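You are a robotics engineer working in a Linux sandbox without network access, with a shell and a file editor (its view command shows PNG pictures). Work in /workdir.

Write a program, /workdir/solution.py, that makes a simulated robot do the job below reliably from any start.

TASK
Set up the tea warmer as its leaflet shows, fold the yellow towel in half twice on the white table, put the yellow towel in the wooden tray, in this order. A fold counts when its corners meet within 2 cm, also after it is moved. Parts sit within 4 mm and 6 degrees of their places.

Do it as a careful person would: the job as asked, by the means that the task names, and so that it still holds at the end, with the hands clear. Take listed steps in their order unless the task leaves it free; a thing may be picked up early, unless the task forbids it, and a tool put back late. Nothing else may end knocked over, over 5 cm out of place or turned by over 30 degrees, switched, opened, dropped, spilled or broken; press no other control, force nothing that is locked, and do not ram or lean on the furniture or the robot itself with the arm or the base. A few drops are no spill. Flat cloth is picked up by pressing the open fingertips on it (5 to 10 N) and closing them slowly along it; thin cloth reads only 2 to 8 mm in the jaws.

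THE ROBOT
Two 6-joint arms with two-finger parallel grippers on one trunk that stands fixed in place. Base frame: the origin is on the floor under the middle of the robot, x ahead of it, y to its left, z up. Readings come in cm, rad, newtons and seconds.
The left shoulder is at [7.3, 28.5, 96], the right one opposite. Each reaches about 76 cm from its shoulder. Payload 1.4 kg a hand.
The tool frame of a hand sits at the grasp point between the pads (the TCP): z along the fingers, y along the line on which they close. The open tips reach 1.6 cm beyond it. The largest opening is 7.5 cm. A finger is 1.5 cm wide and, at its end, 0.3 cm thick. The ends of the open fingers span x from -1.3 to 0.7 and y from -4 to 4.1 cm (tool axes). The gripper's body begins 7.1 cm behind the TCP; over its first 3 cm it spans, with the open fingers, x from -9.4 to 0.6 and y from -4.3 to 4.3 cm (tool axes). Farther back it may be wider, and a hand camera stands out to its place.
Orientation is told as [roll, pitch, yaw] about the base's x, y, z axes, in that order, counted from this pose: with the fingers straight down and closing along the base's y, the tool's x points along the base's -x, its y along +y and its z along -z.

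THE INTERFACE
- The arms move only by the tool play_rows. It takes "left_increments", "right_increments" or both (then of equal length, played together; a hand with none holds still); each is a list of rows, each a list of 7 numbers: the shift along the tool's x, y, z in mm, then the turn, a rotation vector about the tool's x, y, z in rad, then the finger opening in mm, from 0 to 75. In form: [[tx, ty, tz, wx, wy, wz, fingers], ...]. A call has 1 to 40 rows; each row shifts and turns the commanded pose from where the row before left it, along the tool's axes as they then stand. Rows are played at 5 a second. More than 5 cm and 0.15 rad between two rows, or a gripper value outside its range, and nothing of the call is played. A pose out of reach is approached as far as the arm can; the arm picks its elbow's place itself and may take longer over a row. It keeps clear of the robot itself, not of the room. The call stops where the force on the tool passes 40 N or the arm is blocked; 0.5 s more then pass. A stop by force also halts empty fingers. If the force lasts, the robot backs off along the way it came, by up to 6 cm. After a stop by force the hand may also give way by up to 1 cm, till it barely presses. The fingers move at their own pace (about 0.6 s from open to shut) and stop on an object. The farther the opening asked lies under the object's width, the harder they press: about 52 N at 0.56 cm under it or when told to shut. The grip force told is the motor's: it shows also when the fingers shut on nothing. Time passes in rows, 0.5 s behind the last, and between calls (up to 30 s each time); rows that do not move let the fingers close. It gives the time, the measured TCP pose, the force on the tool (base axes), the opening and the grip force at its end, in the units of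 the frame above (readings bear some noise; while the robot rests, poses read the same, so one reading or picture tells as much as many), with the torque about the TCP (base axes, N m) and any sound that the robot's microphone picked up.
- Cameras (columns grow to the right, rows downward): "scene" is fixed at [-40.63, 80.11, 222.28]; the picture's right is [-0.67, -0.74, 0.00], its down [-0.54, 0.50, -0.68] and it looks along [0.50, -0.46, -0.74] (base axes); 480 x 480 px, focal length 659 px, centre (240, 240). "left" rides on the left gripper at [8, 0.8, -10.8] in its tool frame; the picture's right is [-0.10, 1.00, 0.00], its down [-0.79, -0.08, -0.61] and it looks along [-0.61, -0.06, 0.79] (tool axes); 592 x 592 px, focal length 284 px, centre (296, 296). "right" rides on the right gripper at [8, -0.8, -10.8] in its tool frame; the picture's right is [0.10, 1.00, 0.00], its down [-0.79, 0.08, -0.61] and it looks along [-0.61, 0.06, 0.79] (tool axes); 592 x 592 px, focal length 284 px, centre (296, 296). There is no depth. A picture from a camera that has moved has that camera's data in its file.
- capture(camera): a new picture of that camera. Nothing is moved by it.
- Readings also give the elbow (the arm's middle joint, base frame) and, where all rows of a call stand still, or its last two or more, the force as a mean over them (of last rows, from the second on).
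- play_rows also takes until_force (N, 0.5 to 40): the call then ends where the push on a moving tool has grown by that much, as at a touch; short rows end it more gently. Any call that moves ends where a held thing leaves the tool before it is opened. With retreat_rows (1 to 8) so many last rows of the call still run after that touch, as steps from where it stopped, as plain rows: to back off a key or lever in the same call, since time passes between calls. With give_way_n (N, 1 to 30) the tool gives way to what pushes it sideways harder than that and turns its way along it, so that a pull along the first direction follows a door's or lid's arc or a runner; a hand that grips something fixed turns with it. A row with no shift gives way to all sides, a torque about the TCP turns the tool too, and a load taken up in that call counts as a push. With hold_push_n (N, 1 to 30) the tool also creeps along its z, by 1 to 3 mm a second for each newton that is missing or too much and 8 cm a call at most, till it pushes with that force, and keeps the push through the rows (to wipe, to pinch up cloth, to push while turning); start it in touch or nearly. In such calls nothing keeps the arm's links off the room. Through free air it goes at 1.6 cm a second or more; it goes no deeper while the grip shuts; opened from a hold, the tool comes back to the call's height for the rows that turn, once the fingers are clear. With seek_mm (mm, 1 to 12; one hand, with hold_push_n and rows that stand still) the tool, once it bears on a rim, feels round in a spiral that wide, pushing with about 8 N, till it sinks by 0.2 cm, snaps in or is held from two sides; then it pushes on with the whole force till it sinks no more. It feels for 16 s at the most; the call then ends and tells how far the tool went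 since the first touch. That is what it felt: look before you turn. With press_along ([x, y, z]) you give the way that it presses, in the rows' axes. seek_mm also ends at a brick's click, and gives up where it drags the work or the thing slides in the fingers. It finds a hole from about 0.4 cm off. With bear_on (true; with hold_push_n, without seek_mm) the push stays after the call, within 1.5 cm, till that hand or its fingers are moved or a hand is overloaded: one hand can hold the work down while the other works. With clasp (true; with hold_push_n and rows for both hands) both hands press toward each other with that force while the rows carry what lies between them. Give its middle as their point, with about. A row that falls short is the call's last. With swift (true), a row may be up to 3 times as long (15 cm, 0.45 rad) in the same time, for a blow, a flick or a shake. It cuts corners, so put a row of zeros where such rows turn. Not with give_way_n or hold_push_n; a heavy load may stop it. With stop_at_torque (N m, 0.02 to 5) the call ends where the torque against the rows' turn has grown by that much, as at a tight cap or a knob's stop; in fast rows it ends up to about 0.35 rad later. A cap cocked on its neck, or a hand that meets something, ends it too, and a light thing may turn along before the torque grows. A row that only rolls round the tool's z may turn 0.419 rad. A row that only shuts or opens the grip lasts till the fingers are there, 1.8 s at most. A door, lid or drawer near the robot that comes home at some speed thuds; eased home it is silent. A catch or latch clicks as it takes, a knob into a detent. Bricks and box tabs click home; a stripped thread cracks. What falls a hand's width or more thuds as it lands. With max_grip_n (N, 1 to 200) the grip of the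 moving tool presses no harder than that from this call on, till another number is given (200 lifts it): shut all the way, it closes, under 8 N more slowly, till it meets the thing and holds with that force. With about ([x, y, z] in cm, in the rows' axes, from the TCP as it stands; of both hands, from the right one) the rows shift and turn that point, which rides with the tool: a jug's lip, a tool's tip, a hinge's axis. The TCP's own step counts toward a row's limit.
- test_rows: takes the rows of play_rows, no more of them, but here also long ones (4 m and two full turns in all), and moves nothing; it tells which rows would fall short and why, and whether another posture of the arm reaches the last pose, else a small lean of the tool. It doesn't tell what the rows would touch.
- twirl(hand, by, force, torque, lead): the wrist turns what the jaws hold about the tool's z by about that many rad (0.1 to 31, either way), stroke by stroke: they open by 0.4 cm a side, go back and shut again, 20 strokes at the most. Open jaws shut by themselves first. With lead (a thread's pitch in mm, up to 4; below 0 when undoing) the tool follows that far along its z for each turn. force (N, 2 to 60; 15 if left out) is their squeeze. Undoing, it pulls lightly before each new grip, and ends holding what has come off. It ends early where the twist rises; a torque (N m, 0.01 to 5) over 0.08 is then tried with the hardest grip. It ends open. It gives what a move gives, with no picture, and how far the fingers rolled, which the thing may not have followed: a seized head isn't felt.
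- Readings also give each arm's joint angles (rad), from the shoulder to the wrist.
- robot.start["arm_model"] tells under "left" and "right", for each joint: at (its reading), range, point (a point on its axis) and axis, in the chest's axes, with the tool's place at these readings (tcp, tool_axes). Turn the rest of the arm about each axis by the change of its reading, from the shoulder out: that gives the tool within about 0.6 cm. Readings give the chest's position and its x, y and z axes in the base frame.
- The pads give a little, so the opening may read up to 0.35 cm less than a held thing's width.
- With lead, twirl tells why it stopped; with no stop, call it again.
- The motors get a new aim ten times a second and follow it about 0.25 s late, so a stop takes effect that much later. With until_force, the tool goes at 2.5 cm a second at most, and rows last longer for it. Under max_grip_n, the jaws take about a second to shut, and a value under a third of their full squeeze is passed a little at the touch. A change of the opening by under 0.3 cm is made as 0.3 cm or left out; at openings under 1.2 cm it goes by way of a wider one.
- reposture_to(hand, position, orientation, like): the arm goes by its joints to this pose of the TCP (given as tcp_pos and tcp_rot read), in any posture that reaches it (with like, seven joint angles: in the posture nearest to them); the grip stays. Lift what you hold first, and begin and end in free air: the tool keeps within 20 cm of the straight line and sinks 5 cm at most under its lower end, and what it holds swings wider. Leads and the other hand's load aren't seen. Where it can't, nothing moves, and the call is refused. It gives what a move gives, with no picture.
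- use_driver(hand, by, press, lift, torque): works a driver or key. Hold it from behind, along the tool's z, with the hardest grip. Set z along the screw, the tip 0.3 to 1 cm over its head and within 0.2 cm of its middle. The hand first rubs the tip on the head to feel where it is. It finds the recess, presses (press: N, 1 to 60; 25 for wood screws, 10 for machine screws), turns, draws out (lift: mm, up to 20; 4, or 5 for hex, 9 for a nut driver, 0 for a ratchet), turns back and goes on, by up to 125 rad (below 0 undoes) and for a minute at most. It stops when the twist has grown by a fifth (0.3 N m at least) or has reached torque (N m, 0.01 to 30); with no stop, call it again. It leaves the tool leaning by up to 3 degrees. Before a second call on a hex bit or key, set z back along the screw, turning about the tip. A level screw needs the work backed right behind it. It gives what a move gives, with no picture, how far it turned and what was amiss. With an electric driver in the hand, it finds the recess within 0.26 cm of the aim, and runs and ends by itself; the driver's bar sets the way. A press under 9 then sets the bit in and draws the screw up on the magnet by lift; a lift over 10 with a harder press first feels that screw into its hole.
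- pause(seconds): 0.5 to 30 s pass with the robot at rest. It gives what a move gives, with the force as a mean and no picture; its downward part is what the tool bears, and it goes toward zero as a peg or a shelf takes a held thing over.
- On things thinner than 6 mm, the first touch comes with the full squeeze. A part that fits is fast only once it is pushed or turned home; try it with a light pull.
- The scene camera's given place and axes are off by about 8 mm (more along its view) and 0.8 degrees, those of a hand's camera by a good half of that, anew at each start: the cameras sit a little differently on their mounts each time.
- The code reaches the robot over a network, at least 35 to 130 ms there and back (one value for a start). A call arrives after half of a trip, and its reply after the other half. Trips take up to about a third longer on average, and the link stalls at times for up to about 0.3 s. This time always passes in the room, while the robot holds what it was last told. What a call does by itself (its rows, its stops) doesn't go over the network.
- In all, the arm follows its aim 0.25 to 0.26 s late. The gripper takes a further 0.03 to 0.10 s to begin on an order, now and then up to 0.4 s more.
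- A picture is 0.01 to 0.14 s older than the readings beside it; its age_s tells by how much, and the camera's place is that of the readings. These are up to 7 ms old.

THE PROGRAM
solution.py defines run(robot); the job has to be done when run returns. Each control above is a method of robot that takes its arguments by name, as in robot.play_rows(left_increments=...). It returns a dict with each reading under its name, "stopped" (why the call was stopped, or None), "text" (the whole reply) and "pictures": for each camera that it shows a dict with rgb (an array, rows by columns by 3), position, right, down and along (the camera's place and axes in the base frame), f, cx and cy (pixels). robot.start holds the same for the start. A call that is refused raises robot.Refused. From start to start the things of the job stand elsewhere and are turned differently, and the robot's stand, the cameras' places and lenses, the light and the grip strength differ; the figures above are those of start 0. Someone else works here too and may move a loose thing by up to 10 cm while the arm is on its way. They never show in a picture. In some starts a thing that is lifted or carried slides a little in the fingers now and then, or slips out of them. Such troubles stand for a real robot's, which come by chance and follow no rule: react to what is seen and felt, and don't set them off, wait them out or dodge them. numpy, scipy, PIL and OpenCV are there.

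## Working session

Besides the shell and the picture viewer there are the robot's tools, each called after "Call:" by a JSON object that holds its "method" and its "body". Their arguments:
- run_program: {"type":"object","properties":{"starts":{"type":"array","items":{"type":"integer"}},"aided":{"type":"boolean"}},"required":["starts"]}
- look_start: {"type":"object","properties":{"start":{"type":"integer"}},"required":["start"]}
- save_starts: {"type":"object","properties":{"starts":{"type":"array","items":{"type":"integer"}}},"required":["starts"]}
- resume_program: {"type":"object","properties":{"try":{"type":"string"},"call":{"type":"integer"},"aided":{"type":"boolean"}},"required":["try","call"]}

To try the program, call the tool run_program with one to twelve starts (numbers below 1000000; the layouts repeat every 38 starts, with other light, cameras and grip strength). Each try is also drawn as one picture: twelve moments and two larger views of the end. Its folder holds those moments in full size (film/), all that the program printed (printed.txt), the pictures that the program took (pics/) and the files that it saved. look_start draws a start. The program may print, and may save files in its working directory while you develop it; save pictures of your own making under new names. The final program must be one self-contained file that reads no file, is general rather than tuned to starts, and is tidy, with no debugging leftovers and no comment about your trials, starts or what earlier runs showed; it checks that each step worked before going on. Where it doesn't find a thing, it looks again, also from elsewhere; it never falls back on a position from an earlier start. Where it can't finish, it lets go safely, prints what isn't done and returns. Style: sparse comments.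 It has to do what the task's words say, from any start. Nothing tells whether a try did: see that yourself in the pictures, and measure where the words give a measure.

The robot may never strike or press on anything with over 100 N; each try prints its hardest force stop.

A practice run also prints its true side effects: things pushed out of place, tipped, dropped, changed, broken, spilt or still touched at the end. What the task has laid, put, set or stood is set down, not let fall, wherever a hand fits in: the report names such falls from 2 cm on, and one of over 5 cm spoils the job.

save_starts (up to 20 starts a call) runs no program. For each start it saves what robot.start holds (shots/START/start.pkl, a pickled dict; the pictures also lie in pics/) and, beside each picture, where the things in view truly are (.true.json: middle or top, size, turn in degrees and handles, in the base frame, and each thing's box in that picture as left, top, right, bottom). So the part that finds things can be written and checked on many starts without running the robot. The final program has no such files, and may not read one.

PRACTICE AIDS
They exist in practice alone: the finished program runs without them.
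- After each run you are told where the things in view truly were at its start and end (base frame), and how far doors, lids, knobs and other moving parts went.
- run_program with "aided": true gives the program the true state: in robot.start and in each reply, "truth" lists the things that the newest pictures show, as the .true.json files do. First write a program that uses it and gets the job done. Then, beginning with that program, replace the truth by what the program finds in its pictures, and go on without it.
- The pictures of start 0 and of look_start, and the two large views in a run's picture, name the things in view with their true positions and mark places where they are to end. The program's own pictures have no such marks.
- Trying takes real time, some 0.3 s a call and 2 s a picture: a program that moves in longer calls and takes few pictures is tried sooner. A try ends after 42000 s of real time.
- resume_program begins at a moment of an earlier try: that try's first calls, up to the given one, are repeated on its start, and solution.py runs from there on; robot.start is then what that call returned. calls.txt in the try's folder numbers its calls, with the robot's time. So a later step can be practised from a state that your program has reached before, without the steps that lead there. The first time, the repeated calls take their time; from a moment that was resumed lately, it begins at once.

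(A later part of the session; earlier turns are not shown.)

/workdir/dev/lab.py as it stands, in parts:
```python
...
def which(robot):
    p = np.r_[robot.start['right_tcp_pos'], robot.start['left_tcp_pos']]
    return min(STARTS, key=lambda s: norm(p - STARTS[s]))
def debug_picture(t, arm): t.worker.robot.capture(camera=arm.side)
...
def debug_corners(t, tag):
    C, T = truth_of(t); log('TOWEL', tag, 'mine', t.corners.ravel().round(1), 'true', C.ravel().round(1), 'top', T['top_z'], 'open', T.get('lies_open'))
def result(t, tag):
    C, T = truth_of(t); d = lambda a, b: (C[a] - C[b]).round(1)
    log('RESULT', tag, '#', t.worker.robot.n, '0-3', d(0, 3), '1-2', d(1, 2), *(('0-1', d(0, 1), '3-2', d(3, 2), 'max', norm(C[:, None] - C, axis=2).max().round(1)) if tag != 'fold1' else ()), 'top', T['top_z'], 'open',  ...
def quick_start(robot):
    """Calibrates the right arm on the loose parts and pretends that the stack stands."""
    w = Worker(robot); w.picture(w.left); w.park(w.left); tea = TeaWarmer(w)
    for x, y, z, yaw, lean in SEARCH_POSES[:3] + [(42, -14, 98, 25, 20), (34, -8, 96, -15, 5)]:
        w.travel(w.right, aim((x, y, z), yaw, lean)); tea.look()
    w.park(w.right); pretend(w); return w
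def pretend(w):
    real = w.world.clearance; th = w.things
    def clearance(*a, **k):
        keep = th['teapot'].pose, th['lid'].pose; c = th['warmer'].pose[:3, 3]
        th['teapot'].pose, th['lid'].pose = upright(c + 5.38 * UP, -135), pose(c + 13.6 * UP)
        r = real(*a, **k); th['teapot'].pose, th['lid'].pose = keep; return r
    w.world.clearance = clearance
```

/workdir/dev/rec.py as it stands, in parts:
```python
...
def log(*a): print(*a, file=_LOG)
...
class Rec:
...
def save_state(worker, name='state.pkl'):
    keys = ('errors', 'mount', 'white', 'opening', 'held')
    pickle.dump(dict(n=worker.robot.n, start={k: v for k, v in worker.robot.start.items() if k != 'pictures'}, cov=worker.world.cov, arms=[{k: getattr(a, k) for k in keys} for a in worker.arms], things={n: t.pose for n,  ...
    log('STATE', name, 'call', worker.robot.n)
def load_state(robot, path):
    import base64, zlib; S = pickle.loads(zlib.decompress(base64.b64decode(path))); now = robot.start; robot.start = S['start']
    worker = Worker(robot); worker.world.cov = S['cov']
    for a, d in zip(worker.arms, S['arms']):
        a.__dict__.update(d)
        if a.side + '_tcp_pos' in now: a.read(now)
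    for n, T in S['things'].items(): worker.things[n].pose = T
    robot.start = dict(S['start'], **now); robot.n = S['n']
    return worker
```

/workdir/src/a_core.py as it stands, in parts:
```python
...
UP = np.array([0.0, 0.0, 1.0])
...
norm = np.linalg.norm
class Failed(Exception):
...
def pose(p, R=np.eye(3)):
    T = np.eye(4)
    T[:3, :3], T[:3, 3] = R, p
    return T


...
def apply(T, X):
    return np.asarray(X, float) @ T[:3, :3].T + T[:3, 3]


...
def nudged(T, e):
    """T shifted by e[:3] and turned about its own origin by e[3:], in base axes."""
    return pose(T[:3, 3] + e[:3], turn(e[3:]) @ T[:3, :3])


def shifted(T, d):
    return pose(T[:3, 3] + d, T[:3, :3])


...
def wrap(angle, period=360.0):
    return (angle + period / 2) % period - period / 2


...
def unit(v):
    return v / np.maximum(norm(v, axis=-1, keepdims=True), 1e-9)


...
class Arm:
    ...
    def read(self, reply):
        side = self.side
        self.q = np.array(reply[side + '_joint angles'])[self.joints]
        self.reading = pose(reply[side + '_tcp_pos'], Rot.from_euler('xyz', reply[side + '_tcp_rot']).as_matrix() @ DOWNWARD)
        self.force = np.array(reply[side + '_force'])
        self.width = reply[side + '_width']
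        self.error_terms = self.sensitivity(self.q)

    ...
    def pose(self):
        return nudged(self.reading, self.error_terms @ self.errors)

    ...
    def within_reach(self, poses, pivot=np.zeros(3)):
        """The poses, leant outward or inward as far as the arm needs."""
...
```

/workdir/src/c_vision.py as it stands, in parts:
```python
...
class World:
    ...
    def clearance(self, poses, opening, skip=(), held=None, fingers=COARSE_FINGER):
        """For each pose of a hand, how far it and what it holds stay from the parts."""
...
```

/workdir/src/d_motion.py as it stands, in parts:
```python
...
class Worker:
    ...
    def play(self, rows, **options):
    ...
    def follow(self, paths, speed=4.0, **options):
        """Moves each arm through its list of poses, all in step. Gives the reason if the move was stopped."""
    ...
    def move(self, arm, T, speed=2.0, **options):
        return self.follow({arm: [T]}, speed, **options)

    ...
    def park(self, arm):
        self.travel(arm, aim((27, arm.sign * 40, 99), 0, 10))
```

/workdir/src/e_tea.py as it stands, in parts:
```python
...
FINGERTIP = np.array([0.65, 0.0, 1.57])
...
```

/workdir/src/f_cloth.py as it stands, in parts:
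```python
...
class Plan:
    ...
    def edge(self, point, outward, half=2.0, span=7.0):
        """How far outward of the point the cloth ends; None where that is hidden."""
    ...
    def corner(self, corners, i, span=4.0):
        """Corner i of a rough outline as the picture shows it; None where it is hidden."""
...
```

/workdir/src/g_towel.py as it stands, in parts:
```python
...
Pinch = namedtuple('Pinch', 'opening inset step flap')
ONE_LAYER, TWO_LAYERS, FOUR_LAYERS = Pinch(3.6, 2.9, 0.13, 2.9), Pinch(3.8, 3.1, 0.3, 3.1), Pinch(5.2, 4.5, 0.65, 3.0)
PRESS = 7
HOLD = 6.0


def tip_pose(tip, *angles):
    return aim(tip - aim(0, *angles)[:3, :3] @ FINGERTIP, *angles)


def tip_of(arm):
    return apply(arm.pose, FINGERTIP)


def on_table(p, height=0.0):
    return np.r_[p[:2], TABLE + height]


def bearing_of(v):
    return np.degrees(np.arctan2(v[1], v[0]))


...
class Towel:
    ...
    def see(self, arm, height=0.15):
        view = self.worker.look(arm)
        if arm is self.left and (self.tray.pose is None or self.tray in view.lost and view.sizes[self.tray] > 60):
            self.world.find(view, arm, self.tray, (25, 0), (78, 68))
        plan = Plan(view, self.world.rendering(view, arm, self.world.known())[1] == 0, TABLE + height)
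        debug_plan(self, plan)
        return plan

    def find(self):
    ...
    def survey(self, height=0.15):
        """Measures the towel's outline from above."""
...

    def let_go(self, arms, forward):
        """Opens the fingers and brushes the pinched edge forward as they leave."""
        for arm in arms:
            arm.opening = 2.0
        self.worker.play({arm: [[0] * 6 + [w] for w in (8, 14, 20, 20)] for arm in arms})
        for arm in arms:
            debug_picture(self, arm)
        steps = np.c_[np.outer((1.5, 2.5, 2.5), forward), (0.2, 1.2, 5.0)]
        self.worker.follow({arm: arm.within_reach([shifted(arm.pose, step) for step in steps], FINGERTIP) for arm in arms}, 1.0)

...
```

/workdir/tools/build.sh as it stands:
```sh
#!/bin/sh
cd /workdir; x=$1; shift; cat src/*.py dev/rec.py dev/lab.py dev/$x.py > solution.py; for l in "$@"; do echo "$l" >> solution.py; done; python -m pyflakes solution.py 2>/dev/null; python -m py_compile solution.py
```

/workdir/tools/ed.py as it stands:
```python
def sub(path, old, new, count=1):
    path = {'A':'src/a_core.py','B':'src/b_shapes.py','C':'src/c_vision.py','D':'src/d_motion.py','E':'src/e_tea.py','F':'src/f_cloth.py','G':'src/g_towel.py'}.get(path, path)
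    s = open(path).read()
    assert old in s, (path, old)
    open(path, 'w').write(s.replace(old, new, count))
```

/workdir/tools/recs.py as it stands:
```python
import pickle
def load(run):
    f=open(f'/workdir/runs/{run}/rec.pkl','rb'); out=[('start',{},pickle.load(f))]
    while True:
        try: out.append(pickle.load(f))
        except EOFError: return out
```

```bash
cd /workdir && cat > tools/tc.py <<'E'
"""tc.py run lo hi: true towel corners at each picture, with the fingertips"""
import sys; sys.path.insert(0,'/workdir/tools')
import numpy as np
from recs import load
from scipy.spatial.transform import Rotation as Rot
np.set_printoptions(precision=1, suppress=True, linewidth=220)
run=sys.argv[1]; R=load(run); lo,hi=int(sys.argv[2]),int(sys.argv[3])
first=[int(l.split()[0][1:]) for l in open(f'/workdir/runs/{run}/dev.txt') if l.startswith('  #')][0]
tips={}; last=None
for i,(n,k,r) in enumerate(R):
    i+=first-1
    for h in ('left','right'):
        if h+'_tcp_pos' in r: tips[h]=np.array(r[h+'_tcp_pos'])+Rot.from_euler('xyz',r[h+'_tcp_rot']).apply(np.diag([-1,1,-1])@[.65,0,1.57])
    t=[t for t in r.get('truth') or [] if 'towel' in t['name']]
    if t and n=='capture' and lo<=i<=hi:
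        s=' '.join(str(np.array(c)) for c in t[0]['own_corners'])
        if s!=last: print(i,'L',tips['left'],'R',tips['right'],'|',s,t[0]['top_z'])
        last=s
E
python tools/tc.py 027_start2 28 62; python tools/tc.py 027_start12 28 62; python tools/pm.py 4 440 148,150,444,400 027_start2:35,48,51,54,57,43,52,55
```

```text
29 L [37.9 18.3 79.7] R [ 25.7 -39.6  96.9] | [35.4 21.2 74.2] [ 36.6 -15.   74.3] [ 66.7 -14.9  74.1] [65.5 21.4 74.1] 74.3
35 L [38.4 19.  73.9] R [ 25.7 -39.7  96.9] | [38.3 21.3 74.2] [ 36.4 -14.7  74.3] [ 66.5 -14.5  74.1] [64.8 21.8 74.1] 75.5
43 L [38.4 19.  73.9] R [ 38.9 -11.9  74.3] | [38.3 21.3 74.2] [ 38.2 -14.1  74.3] [ 65.9 -14.8  74.1] [64.9 21.5 74.1] 75.6
45 L [37.1 18.1 83.7] R [ 37.8 -12.9  84.2] | [36.8 20.3 83.9] [ 36.9 -14.9  84.1] [ 55.5 -16.   74.1] [54.3 20.3 74.1] 85.4
48 L [48.3 17.7 78.1] R [ 49.  -12.6  78.3] | [48.  19.9 78.3] [ 47.3 -13.4  78.3] [ 55.5 -16.   74.1] [54.3 20.3 74.1] 79.6
51 L [52.2 17.7 75. ] R [ 52.8 -12.7  75.2] | [51.8 19.9 75.2] [ 50.9 -13.3  75.2] [ 55.6 -15.9  74.2] [54.3 20.2 74.1] 76.8
54 L [51.8 18.4 74.8] R [ 52.8 -13.4  75. ] | [50.6 19.  74.6] [ 52.4 -13.3  77.6] [ 55.6 -16.   74.1] [54.3 20.1 74.1] 77.6
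57 L [54.1 18.4 79.5] R [ 55.7 -13.6  79.9] | [57.5 19.5 75.1] [ 56.9 -15.7  75.4] [ 55.7 -16.   74.1] [54.3 20.1 74.1] 75.7
29 L [27.2 17.7 79.7] R [ 26.6 -40.2  97. ] | [25.4 21.2 74.2] [ 26.6 -15.   74.3] [ 56.7 -14.9  74.1] [55.5 21.4 74.1] 74.3
36 L [28.  17.7 74. ] R [ 26.6 -40.2  97. ] | [28.  21.2 74.2] [ 26.4 -14.8  74.3] [ 56.5 -14.5  74.1] [54.8 21.7 74.1] 75.4
44 L [28.  17.7 74. ] R [ 29.2 -12.3  74.4] | [28.  21.2 74.2] [ 28.1 -14.2  74.3] [ 55.8 -14.9  74.1] [54.8 21.4 74.1] 75.6
46 L [26.5 17.  84. ] R [ 28.  -13.3  84.2] | [26.4 20.4 84.1] [ 26.7 -15.   84.1] [ 45.  -15.6  74.1] [43.2 20.7 74.1] 85.4
49 L [37.4 17.  78. ] R [ 38.3 -12.6  78.3] | [37.2 20.2 78.2] [ 36.2 -13.3  78.2] [ 45.  -15.6  74.1] [43.1 20.7 74.1] 79.5
50 L [37.4 17.  78. ] R [ 38.3 -12.6  78.3] | [37.2 20.2 78.2] [ 36.3 -13.3  78.2] [ 45.  -15.6  74.1] [43.1 20.7 74.1] 79.5
52 L [40.8 17.1 75. ] R [ 42.3 -12.6  75.5] | [40.7 20.2 75.1] [ 40.4 -13.3  75.3] [ 45.5 -15.7  74.1] [43.1 20.5 74.1] 76.7
55 L [40.2 18.3 74.9] R [ 42.1 -14.   75.2] | [39.1 19.6 75.6] [ 41.9 -13.4  77.1] [ 45.5 -15.7  74.1] [43.1 20.4 74.1] 77.3
58 L [42.2 18.5 79.5] R [ 44.5 -14.1  79.9] | [45.6 20.2 74.7] [ 45.2 -15.4  75.8] [ 45.5 -15.7  74.1] [43.1 20.4 74.1] 75.8
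```

View /workdir/view/m.png

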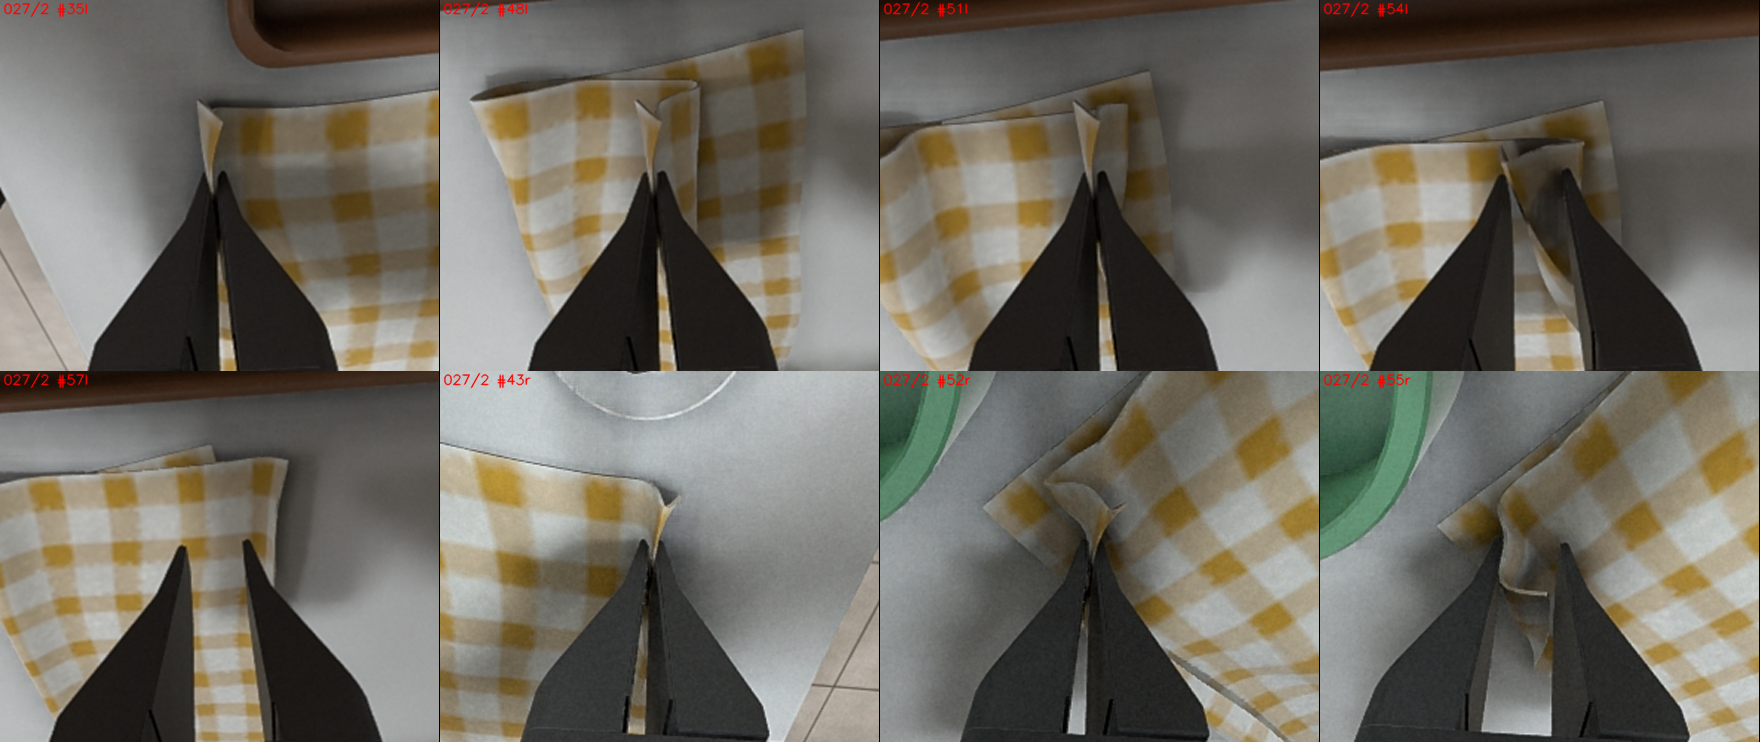

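```bash
mkdir -p /workdir/dev/cloth && cd /workdir/dev/cloth && cat > cm.py <<'E'
"""My own toy cloth for designing fold motions (cm outside, m inside)."""
import mujoco, numpy as np, cv2, time
from scipy.spatial.transform import Rotation as Rot
S=1.5; NX,NY=21,25
def build(c=2.2, mu=.6, muc=.6, dt=.002):
    mass=.03; w=mass*9.81/(.3*.36); B=w*(c/100)**3; t=.001; E=B*12/t**3
    xml=f'''<mujoco><option timestep="{dt}" integrator="implicitfast" solver="CG" iterations="60" tolerance="1e-7" jacobian="sparse" viscosity="0"/><size memory="400M"/>
<worldbody><geom type="plane" size="1 1 .1" friction="{mu} .005 .0001" priority="1" solref=".005 1"/>
<body name="h" mocap="true"/>
<flexcomp name="t" type="grid" count="{NX} {NY} 1" spacing="{S/100} {S/100} {S/100}" pos="0 0 .001" radius=".001" dim="2" mass="{mass}">
<edge equality="true" solref=".004 1"/><elasticity young="{E}" poisson="0" thickness="{t}" elastic2d="bend" damping="0"/>
<contact selfcollide="auto" internal="false" friction="{muc} .005 .0001" solref=".005 1"/></flexcomp></worldbody></mujoco>'''
    m=mujoco.MjModel.from_xml_string(xml); m.dof_damping[:]=mass/(NX*NY)*8
    return m
class Sim:
    def __init__(s,**k):
        s.m=build(**k); s.d=mujoco.MjData(s.m); mujoco.mj_forward(s.m,s.d); s.X0=s.d.flexvert_xpos.copy()*100; s.arm0=s.m.dof_armature.copy(); s.held=[]; s.shots=[]
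    @property
    def X(s): return s.X0+s.d.qpos.reshape(-1,3)*100
    def set(s,X): s.d.qpos[:]=((X-s.X0)/100).ravel(); s.d.qvel[:]=0
    def grid(s): return s.X.reshape(NX,NY,3)
    def hold(s,idx):
        s.held=np.array(idx,int); s.m.dof_armature[:]=s.arm0
        s.dofs=(s.held[:,None]*3+np.arange(3)).ravel(); s.m.dof_armature[s.dofs]=1.0
    def go(s,f,T):
        n=int(T/s.m.opt.timestep)
        for i in range(n):
            if len(s.held): s.d.qvel[s.dofs]=((f((i+1)/n)-s.X[s.held])/100/s.m.opt.timestep).ravel()
            mujoco.mj_step(s.m,s.d)
    def free(s,T): s.hold([]); s.go(None,T)
    def snap(s): s.shots.append(s.X.copy())
def draw(X,size=220,az=-60,el=40,centre=(7,0,3),span=44):
    R=Rot.from_euler('zx',[-az-90,el-90],degrees=True).as_matrix(); Y=(X-centre)@R.T; G=Y.reshape(NX,NY,3)
    im=np.full((size*2,size*2,3),235,np.uint8); Q=[]
    for i in range(NX-1):
        for j in range(NY-1):
            q=np.array([G[i,j],G[i+1,j],G[i+1,j+1],G[i,j+1]]); n=np.cross(q[2]-q[0],q[3]-q[1]); n/=np.linalg.norm(n)+1e-9
            col=np.array((60,190,240) if n[2]>0 else (230,170,110))*(.55+.45*abs(n@[.3,.3,.9]))*(1-.12*((i//2+j//2)%2)); Q.append((q[:,2].mean(),q,col))
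    for _,q,col in sorted(Q,key=lambda a:a[0]): cv2.fillPoly(im,[(q[:,:2]*[1,-1]/span*size*2+size).astype(np.int32)],col.tolist())
    for i,j in ((0,0),(0,-1),(-1,0),(-1,-1),(10,0),(10,-1)): cv2.circle(im,tuple((G[i,j,:2]*[1,-1]/span*size*2+size).astype(int).tolist()),3,(0,0,255),-1)
    return cv2.resize(im,(size,size),interpolation=cv2.INTER_AREA)
def folded(s):
    G=s.X0.reshape(NX,NY,3).copy()
    for i in range(10): G[i,:,0]=-G[i,:,0]; G[i,:,2]=.32+.9*np.exp(-(9-i)/1.5)
    G[10,:,2]=.6; G[10,:,0]=.3; G[11,:,0]-=0
    s.set(G.reshape(-1,3)); s.free(.6)
E
cat > t0.py <<'E'
from cm import *
for c in (1.2,1.7,2.2):
    t=time.time(); s=Sim(c=c); folded(s); G=s.grid(); print(c,time.time()-t, s.d.ncon, G[:,12,2].round(2), G[0,12,0]-G[-1,12,0])
E
timeout 500 python t0.py
```

```text
1.2 3.0604288578033447 100 [ 0.09  0.04  0.02 -0.13 -0.06 -0.04 -0.24  0.02 -0.04 -0.02  0.02 -0.45
 -0.68 -0.52 -0.5  -0.33 -0.21 -0.5  -0.43 -0.52 -0.07] 0.12175249942076682
1.7 3.1935994625091553 100 [ 0.1   0.06  0.06 -0.15 -0.13 -0.14 -0.12 -0.04 -0.08  0.01 -0.01 -0.42
 -0.34 -0.34 -0.42 -0.45 -0.31 -0.3  -0.48 -0.27 -0.05] 0.08519072008079398
2.2 3.574680805206299 100 [ 0.06  0.01  0.04  0.   -0.1  -0.08 -0.07 -0.13 -0.09  0.01 -0.03 -0.46
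 -0.53 -0.51 -0.3  -0.41 -0.43 -0.38 -0.2  -0.29 -0.06] 0.07698255613672877
```

```bash
cd /workdir && rm -rf dev/cloth; python tools/tc.py 027_start2 61 82 | cut -c1-30,55-; python tools/tc.py 027_start12 62 83 | cut -c1-30,55-; grep -h "RESULT" runs/02[2-6]*/dev.txt | cut -c1-150 | tail -42; cat dev/x10.py
```

```text
61 L [41.7  2.7 88.3] R [ 26.6.5 75.1] [ 56.9 -15.7  75.4] [ 55.7 -16.   74.1] [54.3 20.1 74.1] 75.7
69 L [52.5 17.2 73.9] R [ 26.6.6 76.8] [ 56.7 -14.9  75.4] [ 55.5 -15.3  74.1] [54.4 17.1 74.2] 76.8
71 L [52.2 28.2 77.7] R [ 26.6.1 81.1] [58.3 -3.5 75.2] [56.2 -5.  74.1] [53.8 28.1 77.7] 81.1
73 L [52.5 14.5 87.2] R [ 26.6.7 90.5] [58.1 -3.5 75.3] [56.2 -5.1 74.1] [54.3 14.3 87.4] 90.5
76 L [52.7 -1.  74.6] R [ 26.6.5 78.2] [58.2 -4.  74.8] [55.8 -5.5 74.1] [54.3 -1.3 74.7] 78.9
78 L [52.6 -1.  74.4] R [ 26.6.9 76. ] [58.4 -4.  74.3] [55.8 -5.4 74.1] [54.  -0.4 75.1] 78.9
80 L [52.4 -3.5 78.7] R [ 26.6.2 75. ] [58.4 -4.  74.2] [55.8 -5.4 74.1] [54.7 -0.9 75.5] 79.0
62 L [29.4  2.2 88.9] R [ 26.5.2 74.7] [ 45.2 -15.4  75.8] [ 45.5 -15.7  74.1] [43.1 20.4 74.1] 75.8
70 L [40.3 16.8 74.3] R [ 26.5.4 74.6] [ 45.3 -14.7  75.8] [ 45.6 -15.1  74.1] [42.6 18.1 74.8] 76.3
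72 L [40.  22.3 78.5] R [ 26.5.7 79.9] [46.6 -9.  75.9] [46.6 -9.9 74.1] [42.5 22.8 77. ] 80.0
74 L [40.3  7.9 87.4] R [ 26.5.9 89.5] [46.6 -9.  75.9] [46.6 -9.9 74.1] [43.   9.4 87. ] 89.5
77 L [41.8 -7.4 74.9] R [ 26.5.1 76.6] [47.3 -9.4 75.9] [ 47.2 -10.3  74.1] [44.1 -5.9 75.6] 78.0
79 L [41.7 -7.4 74.8] R [ 26.4.4 76. ] [47.5 -9.1 76. ] [ 47.1 -10.   74.1] [44.3 -5.5 75.3] 77.9
81 L [41.6 -9.8 79.4] R [ 26.4.2 75.5] [47.7 -9.1 75.8] [ 47.1 -10.   74.1] [44.4 -7.3 75.1] 77.9
RESULT pinch left 70 V [0.5  0.75] 0.45 level -3.4 -3.2 touch [ 0.1 -0.1  0.4] moved [ 0.5 -0.1 -0.1] width 0.0
RESULT plan 6.5 12.1 [  3.   -90.87   0.     5.    89.13 -10.  ]
RESULT pinch left 40 V [0.39 0.57] 0.26 level -2.4 -2.1 touch [ 0.1 -0.1  0.3] moved [ 0.4  0.  -0. ] width 0.22
RESULT pinch right 54 V [0.74 1.04] 0.65 level -4.9 -5.6 touch [0.2 0.1 0.7] moved [-0.1 -0.1 -0.1] width 0.0
RESULT pinch right 69 V [0.68 0.57] 0.46 level 0.3 -0.5 touch [0.4 0.4 0.5] moved [ 0.  -0.1  0. ] width 0.19
RESULT landed [ 0.1 -0.3  1.6] [-0.2  0.2  1.6]
RESULT fold1 # 88 0-3 [-14.7  -1.7   0.7] 1-2 [-16.9  -0.2   0. ] top 76.5 open 0.62
RESULT plan2 [14. 12. 25.]
RESULT pinch left 101 V [0.28 0.37] 0.08 level -1.3 -1.6 touch [0.2 0.  0.1] moved [ 0.7 -2.  -0. ] width 0.22
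RESULT landed [0.1 0.1 0.9] 0.22
RESULT fold2 # 115 0-3 [-4.1 -5.2  0.6] 1-2 [-17.7  -2.1   0. ] 0-1 [5.4 6.4 0.8] 3-2 [-8.2  9.5  0.2] max 17.8 top 79.9 open 0.33
RESULT plan [np.float64(3.0), np.float64(8.0)]
RESULT pinch left 34 roll -0.6 touch [-0.1  0.   0.3] moved [-0.1  0.1 -0. ] width 0.0
RESULT pinch left 43 roll -0.8 touch [-0.  -0.1  0.3] moved [0.2 0.  0. ] width 0.21
RESULT pinch right 53 roll -0.3 touch [-0.5 -0.1  6.1] moved [-0.1 -0.1 -0.2] width 0.0
RESULT pinch right 64 roll -0.2 touch [-0.5  0.1  6.8] moved [-0.1 -0.1 -0.2] width 0.0
RESULT pinch right 75 roll -0.3 touch [-0.4  0.1  6.8] moved [-0.1 -0.1 -0.2] width 0.0
RESULT pinch right 86 roll -0.4 touch [-0.3  0.1  6.8] moved [-0.1 -0.1 -0.3] width 0.0
RESULT plan [np.float64(3.0), np.float64(9.0)]
RESULT pinch left 35 roll -0.4 touch [ 0.3 -0.1  0.2] moved [0.1 0.1 0. ] width 0.22
RESULT pinch right 45 roll -1.0 touch [0.8 0.  3.6] moved [ 0.1  0.1 -0.1] width 0.0
RESULT pinch right 56 roll -0.6 touch [0.1 0.3 2.8] moved [-0.4 -0.3 -0.6] width 0.0
RESULT pinch right 67 roll -0.6 touch [0.  0.1 3.9] moved [-0.1  0.1  0.1] width 0.0
RESULT pinch right 78 roll -1.0 touch [0.2 0.2 3.2] moved [-0.3 -0.4 -0.7] width 0.0
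RESULT plan [np.float64(3.0), np.float64(8.0)]
RESULT pinch left 36 roll -0.5 touch [ 0.2 -0.2  0.3] moved [ 0.2 -0.2 -0. ] width 0.19
RESULT pinch right 46 roll 1.1 touch [ 0.  -0.1  0.3] moved [0.2 0.1 0. ] width 0.42
RESULT landed [ 0.3 -0.2  1.1] [-0.1  0.1  1.2]
RESULT fold1 # 65 0-3 [-3.8 -0.5  0.6] 1-2 [-8.9  6.3  0.4] top 77.0 open 0.5
RESULT plan2 [1. 2. 5.]
RESULT pinch left 72 roll -3.3 touch [-0.1 -0.1  0. ] moved [ 0.3 -2.   0. ] width 0.49
RESULT landed [ 0.  -0.   1.3] 0.49
RESULT fold2 # 86 0-3 [-1.3 -4.4 -3.2] 1-2 [-7.6  1.7  0.3] 0-1 [ 5.2 -4.6  0.5] 3-2 [-1.1  1.5  4. ] max 7.8 top 78.1 open 0.25
RESULT plan [np.float64(3.0), np.float64(8.5)]
RESULT pinch left 34 roll -0.8 touch [ 0.3 -0.2  0.1] moved [ 0.4 -0.2 -0. ] width 0.19
RESULT pinch right 42 roll 0.9 touch [-0.1  0.1  0.1] moved [0.4 0.2 0.2] width 0.57
RESULT landed [ 0.3 -0.4  1.1] [0.  0.2 1.3]
RESULT fold1 # 61 0-3 [-4.5 -0.3  0.6] 1-2 [-6.3  0.7  0.6] top 76.6 open 0.51
RESULT plan2 [ 7. 10. 10.]
RESULT pinch left 68 roll -3.3 touch [ 0.  -0.1 -0. ] moved [ 0.4 -2.1  0.1] width 0.38
RESULT landed [0.6 0.3 1.6] 0.38
RESULT fold2 # 82 0-3 [-1.3 -4.5 -3.5] 1-2 [-4.9  1.   0.6] 0-1 [ 2.1 -4.1  0. ] 3-2 [-1.5  1.4  4.1] max 5.8 top 78.2 open 0.27
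def roll_of(arm): return np.degrees(np.arcsin(arm.pose[2, 1]))
def touch(t, arm, at, opening, force=6, **k):
    w = t.worker; arm.opening = opening
    w.move(arm, raised(at, 1.6), 2.0); w.move(arm, raised(at, 0.9), 0.7)
    w.jaws(arm, *[opening] * k.pop('n', 6), hold_push_n=force, press_along=(-arm.pose[2, :3]).tolist(), **k)
    return roll_of(arm), tip_of(arm)[2] - 74, arm.force[2]
def level(t, arm, e, out):
    w = t.worker; yaw = -90 * arm.sign; arm.opening = 7.4
    c = on_table(e - out * 5.2)
    w.travel(arm, tip_pose(raised(pose(c), 4)[:3, 3], yaw, 0)); t.see(arm)
    R = np.array([touch(t, arm, tip_pose(c, yaw, 0, r), 7.4) for r in (-4, 4, -2, 2, 0, -4, 4)])
    est = lambda a, b: (R[a, 0] + R[b, 0]) / 2 + np.degrees((R[a, 1] - R[b, 1]) / 7.6)
    log('RESULT V', arm.side, ' '.join(f'{a:.1f}:{b:.3f}/{f:.0f}' for a, b, f in R), 'roll0', np.round([est(0, 1), est(2, 3), est(5, 6)], 2))
    r0 = (est(0, 1) + est(5, 6)) / 2
    log('RESULT giveway', np.round(touch(t, arm, tip_pose(c, yaw, 0, 3), 7.4, 10, n=15, give_way_n=2), 2), tip_of(arm) - c)
    w.lift(arm, 2)
    return r0
def trial(t, arm, e, out, opening, outer, mode, force, r0, roll):
    w = t.worker; yaw = -90 * arm.sign; arm.opening = opening
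    s = np.sign(aim(0, yaw)[:2, 1] @ out)
    w.move(arm, tip_pose(on_table(e - out * 2.5, 4), yaw, 0, r0 + roll * s), 3); d = t.see(arm).edge(e, out)
    if d is None or d > 2.5: raise Failed('drift')
    e = e + out * d
    at = tip_pose(on_table(e - out * (outer + opening / 2)), yaw, 0, r0 + roll * s)
    r, z, F = touch(t, arm, at, opening, force); n0 = w.robot.n
    down = dict(hold_push_n=force, press_along=(-arm.pose[2, :3]).tolist())
    ws = [*np.linspace(opening, 0, int(3 * opening))[1:], 0, 0]
    if mode == 'plain': w.jaws(arm, *ws)
    else:
        for _ in range(3):
            if not w.jaws(arm, *ws, **down): break
            ws = [*np.linspace(arm.width, 0, int(3 * arm.width) + 2)[1:], 0, 0]
    w1 = arm.width; debug_picture(t, arm)
    log('RESULT', arm.side[0], w.robot.n, f'op {opening} out {outer} {mode} F {force}/{F:.0f} roll {roll}/{(r - r0) * s:.1f}/{(roll_of(arm) - r0) * s:.1f} z {z:.2f} d {d:.1f} w {w1}')
    w.jaws(arm, *np.linspace(0, opening, int(2 * opening))[1:], opening); w.lift(arm, 2)
def run(robot):
    robot = Rec(robot)
    try:
        w = quick_start(robot); t = Towel(w); t.find(); t.survey(); save_state(w)
        C = t.corners; fw = unit(C[2] + C[3] - C[0] - C[1]); mode = 'plain' if which(robot) == 2 else 'hold'
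        for arm, a, b, d in [(w.left, 0, 1, 3.5), (w.right, 1, 0, 7)]:
            e = C[a] + unit(C[b] - C[a]) * d
            r0 = level(t, arm, e, -fw)
            for opening, roll in [(3.5, 0), (3.5, 1), (3.5, -1), (3.5, 2), (3.5, -2), (2.5, 0), (5, 0), (2.5, 1.5), (2.5, -1.5)]:
                trial(t, arm, e, -fw, opening, 0.9, mode, 7, r0, roll)
            w.park(arm)
    except Exception:
        log(traceback.format_exc()); print(traceback.format_exc()[-100:])
```

```bash
cd /workdir && cp src/g_towel.py dev/g_towel_027.txt && python - <<'E'
exec(open('tools/ed.py').read())
s=open('src/g_towel.py').read()
s=s[:s.index('    def let_go(')]
s=s.replace("Pinch(3.6, 2.9, 0.13, 2.9), Pinch(3.8, 3.1, 0.3, 3.1)","Pinch(3.6, 2.9, 0.13, 5.5), Pinch(3.8, 3.1, 0.3, 5.0)").replace("HOLD = 6.0\n","")
s+='''    def let_go(self, arms, forward, sweep=2.5, opening=2.0):
        """Opens the fingers and brushes the pinched edge forward as they leave."""
        for arm in arms:
            arm.opening = opening
        self.worker.play({arm: [[0] * 6 + [10 * opening * s] for s in (0.4, 0.7, 1, 1)] for arm in arms})
        for arm in arms:
            debug_picture(self, arm)
        steps = np.c_[np.outer((sweep - 1, sweep, sweep), forward), (0.2, 1.2, 5.0)]
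        self.worker.follow({arm: arm.within_reach([shifted(arm.pose, step) for step in steps], FINGERTIP) for arm in arms}, 1.0)

    def first_fold(self):
        """Both hands lift the near edge, which draws the towel back from the teapot, and lay it on the far edge."""
        worker, C, pinch = self.worker, self.corners, ONE_LAYER
        forward = unit(C[2] + C[3] - C[0] - C[1])
        arms, near, far = worker.arms, {self.left: 0, self.right: 1}, {self.left: 3, self.right: 2}
        sides = {arm: forward[::-1] * [-1, 1] * arm.sign for arm in arms}
        yaws = {arm: bearing_of(forward) - 90 * arm.sign for arm in arms}
        aside = sides[self.left] * -0.8
        pull = forward * norm(C[3] - C[0]) / 2 - aside
        inset, turns = 2.5, {}
        for arm in arms:
            if self.pinch(arm, C[near[arm]] - sides[arm] * inset, -forward, pinch, yaws[arm], 0, sides[arm], inset) is None:
                raise Failed('cannot pinch the towel')
        debug_corners(self, 'pinched')
        starts = {arm: tip_of(arm)[:2] for arm in arms}

        def go(tips, speed=1.5):
            if worker.follow({arm: self.hand(arm, tips(arm), yaws[arm], 0) for arm in arms}, speed):
                raise Failed('the hands are held up')
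            log('   widths', self.left.width, self.right.width)

        def end(arm):
            return C[far[arm]] - sides[arm] * inset - forward * pinch.flap

        def look():
            for arm in arms:
                seen = self.see(arm).corner(C, far[arm], 6.0)
                log('   far corner', C[far[arm]], seen)
                C[far[arm]] = C[far[arm]] if seen is None else seen
            debug_corners(self, 'mid')

        go(lambda arm: [on_table(starts[arm] + aside - forward * d, h) for d, h in ((0, 2), (4, 7), (6, 13), (6, 17), (5, 13), (2, 11))])
        C -= pull
        look()
        for arm in arms:
            for turns[arm] in range(0, 46, 5):
                tips = [on_table(end(arm) + forward * d, h) for d, h in ((-4, 5), (0, 1), (2.5, 1), (2.5, 6))]
                if self.world.clearance(self.hand(arm, tips, yaws[arm] + arm.sign * turns[arm], 0), 2.0).min() > 1.0:
                    break
        log('RESULT plan', list(turns.values()))
        yaws = {arm: yaws[arm] + arm.sign * turns[arm] for arm in arms}
        go(lambda arm: [on_table(end(arm) - forward * d, h) for d, h in ((6.5, 7), (3.5, 4))])
        look()
        go(lambda arm: [on_table(end(arm), 1.0)], 0.7)
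        log('RESULT landed', *[(tip_of(arm) - on_table(end(arm))).round(1) for arm in arms])
        for arm in arms:
            debug_picture(self, arm)
        self.let_go(arms, forward)
        for arm in arms:
            debug_picture(self, arm)
        C[:2] = (C[:2] + C[:1:-1]) / 2
        worker.park(self.right)
'''
open('src/g_towel.py','w').write(s)
E
cat > dev/x11.py <<'E'
def fold2(t, hold=7.2, h=6, tilt=0, tilt0=0, pull=0, pinch=TWO_LAYERS, land=1.0, sweep=4, opening=3, lean=5, lead=0, who='left', end='left', dyaw=0):
    w, C = t.worker, t.corners; arm = getattr(w, who)
    a, b, c, d = (3, 0, 2, 1) if end == 'left' else (2, 1, 3, 0)
    start, goal = C[a] + unit(C[b] - C[a]) * hold, C[c] + unit(C[d] - C[c]) * hold
    forward = unit(goal - start); yaw = wrap(bearing_of(forward) + 90, 180) + dyaw
    if t.pinch(arm, start, -forward, pinch, yaw, lean) is None: raise Failed('pinch')
    start = tip_of(arm)[:2]; axis = np.cross(UP, np.r_[forward, 0])
    def hand(p, z, tilt, lead=0):
        T = tip_pose(on_table(p, z), yaw + lead, lean) @ pose(FINGERTIP)
        return nudged(T, np.r_[0, 0, 0, axis * np.radians(tilt)]) @ pose(-FINGERTIP)
    def go(path, speed=1.5):
        w.follow({arm: arm.within_reach([hand(*p) for p in path], FINGERTIP)}, speed); debug_picture(t, arm)
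    go([(start, 2, 0), (start - forward * min(pull, 2), 4.5, 0), (start - forward * pull, 4.5, 0)])
    start = start - forward * pull; C -= forward * pull
    go([(start + forward * 3, (h + 4.5) / 2, tilt0 / 2, lead), (start + forward * 10, h, tilt0, lead)])
    go([(start + forward * 17, h, tilt0, lead / 2)])
    plan = t.see(arm, 0.4)
    for i in (c, d):
        seen = plan.corner(C, i, 6.0); log('   far corner', C[i], seen)
        C[i] = C[i] if seen is None else seen
    debug_corners(t, 'mid2')
    goal = C[c] + unit(C[d] - C[c]) * hold - forward * pinch.flap
    go([(goal - forward * 5, min(h, 6), tilt), (goal, land, tilt)], 1.0)
    w.move(arm, arm.within_reach([hand(goal, land, tilt)], FINGERTIP)[0], 0.5)
    log('RESULT landed', (tip_of(arm) - on_table(goal)).round(1), arm.width, 'tilt', np.degrees(np.arcsin(-arm.pose[:2, 2] @ forward)).round())
    t.let_go([arm], forward, sweep, opening); debug_picture(t, arm)
    C[[a, b]] = (C[[a, b]] + C[[c, d]]) / 2
VAR = {15: dict(), 31: dict(h=4.5, tilt0=30), 13: dict(h=9), 3: dict(h=6, tilt0=20, pinch=Pinch(3.0, 2.2, 0.3, 3.5))}
def run(robot):
    robot = Rec(robot)
    try:
        if 'STATE' in globals():
            w = load_state(robot, STATE); pretend(w); t = Towel(w); t.corners = w.corners; v = V
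        else:
            w = quick_start(robot); t = Towel(w); t.find(); t.survey(); w.corners = t.corners; save_state(w)
            t.first_fold(); t.survey(.4); result(t, 'fold1'); w.corners = t.corners; save_state(w, 'state1.pkl'); v = VAR.get(which(robot), {})
        log('RESULT variant', v)
        fold2(t, **v); t.survey(.8); result(t, 'fold2'); w.corners = t.corners; save_state(w, 'state2.pkl')
    except Exception:
        log(traceback.format_exc()); print(traceback.format_exc()[-100:])
E
python - <<'E'
exec(open('/workdir/tools/ed.py').read())
import os; os.chdir('/workdir')
sub('dev/rec.py',"cov=worker.world.cov,","cov=worker.world.cov, corners=getattr(worker, 'corners', None),")
sub('dev/rec.py',"worker.world.cov = S['cov']","worker.world.cov = S['cov']; worker.corners = S.get('corners')")
E
tools/build.sh x11
```

```text
(no output)
```

Call:
{"method": "run_program", "body": {"starts": [15,31,13,3], "aided": true}}

```text
start 15: the program ran to its end; ended at 128 s after 85 calls; force stops 0; side effects: none; picture: runs/028_start15/film.png
truly, at the start (base frame, cm): green tea warmer middle [49.0, -19.5, 76.5], turned -45.0 degrees; tealight middle [35.9, -26.2, 74.8], turned -98.0 degrees; cross grate middle [33.7, -31.7, 74.6], turned -54.0 degrees; green teapot middle [48.0, -44.7, 78.4], turned 178.0 degrees; ginger piece middle [55.6, -35.0, 74.8], turned -117.0 degrees; steel infuser middle [48.7, -31.8, 77.0], turned -93.0 degrees; blooming tea ball middle [31.9, -14.3, 76.0], turned -79.0 degrees; green teapot lid middle [31.0, -49.7, 75.9], turned -86.0 degrees; yellow towel middle [46.5, 7.9, 74.1], its own corners [[30.4, 26.2, 74.2], [31.6, -10.0, 74.3], [61.7, -9.9, 74.1], [60.5, 26.4, 74.1]], 100% lying open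; white table top [51.5, -3.0, 74.0], turned -90.0 degrees; towel tray top [45.9, 38.3, 74.5], turned -2.0 degrees; lower tree half middle [40.5, -71.1, 78.7], turned -90.0 degrees; gingerbread roof middle [26.5, -75.5, 75.2], turned 0.0 degrees; gingerbread fence middle [35.5, -75.5, 76.9], turned -90.0 degrees; little dish middle [31.9, -14.3, 74.6], turned -79.0 degrees; wooden tray middle [45.9, 38.3, 75.2], turned -2.0 degrees
truly, at the end (base frame, cm): green tea warmer middle [49.0, -19.5, 76.5], turned -45.0 degrees; tealight middle [35.9, -26.2, 74.8], turned -98.0 degrees; cross grate middle [33.7, -31.7, 74.6], turned -54.0 degrees; green teapot middle [48.0, -44.7, 78.4], turned 178.0 degrees; ginger piece middle [55.6, -35.0, 74.8], turned -117.0 degrees; steel infuser middle [48.7, -31.8, 77.0], turned -93.0 degrees; blooming tea ball middle [31.9, -14.3, 76.0], turned -79.0 degrees; green teapot lid middle [31.0, -49.7, 75.9], turned -86.0 degrees; yellow towel middle [38.6, -1.2, 74.7], its own corners [[45.5, -8.7, 75.6], [45.0, -10.1, 75.0], [46.6, -10.8, 74.1], [44.5, -7.7, 75.7]], 28% lying open; white table top [51.5, -3.0, 74.0], turned -90.0 degrees; little dish middle [31.9, -14.3, 74.6], turned -79.0 degrees; lower tree half middle [40.5, -71.1, 78.7], turned -90.0 degrees; teapot leaflet middle [68.0, -30.7, 85.4], turned -90.0 degrees; gingerbread fence middle [35.5, -75.5, 76.9], turned -90.0 degrees; gingerbread roof middle [26.5, -75.5, 75.2], turned 0.0 degrees; wooden tray middle [45.9, 38.3, 75.2], turned -2.0 degrees

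start 31: the program ran to its end; ended at 137 s after 86 calls; force stops 0; side effects: none; picture: runs/028_start31/film.png
truly, at the start (base frame, cm): green tea warmer middle [44.0, -19.5, 76.5], turned -45.0 degrees; tealight middle [32.2, -24.1, 74.8], turned -85.0 degrees; cross grate middle [28.5, -32.4, 74.6], turned -34.0 degrees; green teapot middle [44.0, -42.6, 78.4], turned 178.0 degrees; ginger piece middle [37.1, -52.1, 74.8], turned -20.0 degrees; steel infuser middle [43.2, -31.3, 77.0], turned -97.0 degrees; blooming tea ball middle [25.0, -18.0, 76.0], turned -91.0 degrees; green teapot lid middle [25.0, -51.4, 75.9], turned -178.0 degrees; yellow towel middle [41.5, 7.9, 74.1], its own corners [[25.4, 26.2, 74.2], [26.6, -10.0, 74.3], [56.7, -9.9, 74.1], [55.5, 26.4, 74.1]], 100% lying open; white table top [46.5, -3.0, 74.0], turned -90.0 degrees; towel tray top [41.5, 38.5, 74.5], turned 0.0 degrees; little dish middle [25.0, -18.0, 74.6], turned -91.0 degrees; teapot leaflet middle [63.9, -33.0, 85.4], turned -90.0 degrees; wooden tray middle [41.5, 38.5, 75.2], turned 0.0 degrees
truly, at the end (base frame, cm): green tea warmer middle [44.0, -19.5, 76.5], turned -45.0 degrees; tealight middle [32.2, -24.1, 74.8], turned -85.0 degrees; cross grate middle [28.5, -32.4, 74.6], turned -34.0 degrees; green teapot middle [44.0, -42.6, 78.4], turned 178.0 degrees; ginger piece middle [37.1, -52.1, 74.8], turned -20.0 degrees; steel infuser middle [43.2, -31.3, 77.0], turned -97.0 degrees; blooming tea ball middle [25.0, -18.0, 76.0], turned -91.0 degrees; green teapot lid middle [25.0, -51.4, 75.9], turned -178.0 degrees; yellow towel middle [33.9, -1.6, 74.6], its own corners [[41.2, -9.3, 75.6], [40.1, -10.1, 74.6], [41.9, -10.4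, 74.1], [41.0, -9.0, 75.8]], 28% lying open; white table top [46.5, -3.0, 74.0], turned -90.0 degrees; little dish middle [25.0, -18.0, 74.6], turned -91.0 degrees; lower tree half middle [35.5, -71.1, 78.7], turned -90.0 degrees; teapot leaflet middle [63.9, -33.0, 85.4], turned -90.0 degrees; wooden tray middle [41.5, 38.5, 75.2], turned 0.0 degrees; gingerbread wall middle [40.5, -75.5, 78.4], turned -90.0 degrees; biscuit rack middle [38.0, -75.5, 74.8], turned -90.0 degrees

start 13: the program ran to its end; ended at 132 s after 85 calls; force stops 0; side effects: none; picture: runs/028_start13/film.png
truly, at the start (base frame, cm): green tea warmer middle [54.0, -19.5, 76.5], turned -45.0 degrees; tealight middle [40.2, -24.3, 74.8], turned -95.0 degrees; cross grate middle [38.3, -31.8, 74.6], turned -50.0 degrees; green teapot middle [53.0, -46.6, 78.4], turned -178.0 degrees; ginger piece middle [35.0, -22.1, 74.8], turned -93.0 degrees; steel infuser middle [55.3, -31.0, 77.0], turned -90.0 degrees; blooming tea ball middle [38.6, -15.0, 76.0], turned -94.0 degrees; green teapot lid middle [35.9, -48.6, 75.9], turned -42.0 degrees; yellow towel middle [51.5, 7.9, 74.1], its own corners [[35.4, 26.2, 74.2], [36.6, -10.0, 74.3], [66.7, -9.9, 74.1], [65.5, 26.4, 74.1]], 100% lying open; white table top [56.5, -3.0, 74.0], turned -90.0 degrees; towel tray top [50.3, 37.4, 74.5], turned 0.0 degrees; little dish middle [38.6, -15.0, 74.6], turned -94.0 degrees; gingerbread roof middle [31.5, -75.5, 75.2], turned 0.0 degrees; lower tree half middle [45.5, -71.1, 78.7], turned -90.0 degrees; gingerbread fence middle [40.5, -75.5, 76.9], turned -90.0 degrees; wooden tray middle [50.3, 37.4, 75.2], turned 0.0 degrees
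truly, at the end (base frame, cm): green tea warmer middle [54.0, -19.5, 76.5], turned -45.0 degrees; tealight middle [40.2, -24.3, 74.8], turned -95.0 degrees; cross grate middle [38.3, -31.8, 74.6], turned -50.0 degrees; green teapot middle [53.0, -46.6, 78.4], turned -178.0 degrees; ginger piece middle [35.0, -22.1, 74.8], turned -93.0 degrees; steel infuser middle [55.3, -31.0, 77.0], turned -90.0 degrees; blooming tea ball middle [38.6, -15.0, 76.0], turned -94.0 degrees; green teapot lid middle [35.9, -48.6, 75.9], turned -42.0 degrees; yellow towel middle [44.7, -0.6, 74.6], its own corners [[52.1, -8.5, 75.4], [51.0, -9.3, 74.6], [52.0, -9.9, 74.1], [51.6, -8.0, 75.4]], 28% lying open; white table top [56.5, -3.0, 74.0], turned -90.0 degrees; towel tray top [50.3, 37.4, 74.5], turned 0.0 degrees; little dish middle [38.6, -15.0, 74.6], turned -94.0 degrees; wooden tray middle [50.3, 37.4, 75.2], turned 0.0 degrees; lower tree half middle [45.5, -71.1, 78.7], turned -90.0 degrees; gingerbread roof middle [31.5, -75.5, 75.2], turned 0.0 degrees; teapot leaflet middle [73.9, -33.0, 85.4], turned -90.0 degrees

start 3: the program ran to its end; ended at 135 s after 92 calls; force stops 0; side effects: none; picture: runs/028_start3/film.png
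truly, at the start (base frame, cm): green tea warmer middle [54.0, -14.5, 76.5], turned -45.0 degrees; tealight middle [42.5, -18.0, 74.8], turned -90.0 degrees; cross grate middle [37.4, -28.3, 74.6], turned -44.0 degrees; green teapot middle [51.9, -40.8, 78.4], turned -180.0 degrees; ginger piece middle [34.5, -17.2, 74.8], turned -96.0 degrees; steel infuser middle [58.7, -29.3, 77.0], turned -81.0 degrees; blooming tea ball middle [37.7, -10.7, 76.0], turned -82.0 degrees; green teapot lid middle [36.0, -44.1, 75.9], turned -56.0 degrees; yellow towel middle [51.5, 12.9, 74.1], its own corners [[35.4, 31.2, 74.2], [36.6, -5.0, 74.3], [66.7, -4.9, 74.1], [65.5, 31.4, 74.1]], 100% lying open; white table top [56.5, 2.0, 74.0], turned -90.0 degrees; towel tray top [53.4, 43.7, 74.5], turned -1.0 degrees; little dish middle [37.7, -10.7, 74.6], turned -82.0 degrees
truly, at the end (base frame, cm): green tea warmer middle [54.0, -14.5, 76.5], turned -45.0 degrees; tealight middle [42.5, -18.0, 74.8], turned -90.0 degrees; cross grate middle [37.4, -28.3, 74.6], turned -44.0 degrees; green teapot middle [51.9, -40.8, 78.4], turned -180.0 degrees; ginger piece middle [34.5, -17.2, 74.8], turned -96.0 degrees; steel infuser middle [58.7, -29.3, 77.0], turned -81.0 degrees; blooming tea ball middle [37.7, -10.7, 76.0], turned -82.0 degrees; green teapot lid middle [36.0, -44.1, 75.9], turned -56.0 degrees; yellow towel middle [44.3, 6.1, 74.6], its own corners [[48.6, -6.1, 74.9], [48.7, -3.5, 74.3], [50.3, -4.9, 74.1], [57.3, 10.3, 74.1]], 34% lying open; white table top [56.5, 2.0, 74.0], turned -90.0 degrees; little dish middle [37.7, -10.7, 74.6], turned -82.0 degrees; lower tree half middle [45.5, -66.1, 78.7], turned -90.0 degrees; gingerbread roof middle [31.5, -70.5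, 75.2], turned 0.0 degrees; gingerbread fence middle [40.5, -70.5, 76.9], turned -90.0 degrees; wooden tray middle [53.4, 43.7, 75.2], turned -1.0 degrees; gingerbread wall middle [50.5, -70.5, 78.4], turned -90.0 degrees
survey
    raise Failed('cannot see the whole towel')
<run_path>.Failed: cannot see the whole towel
```

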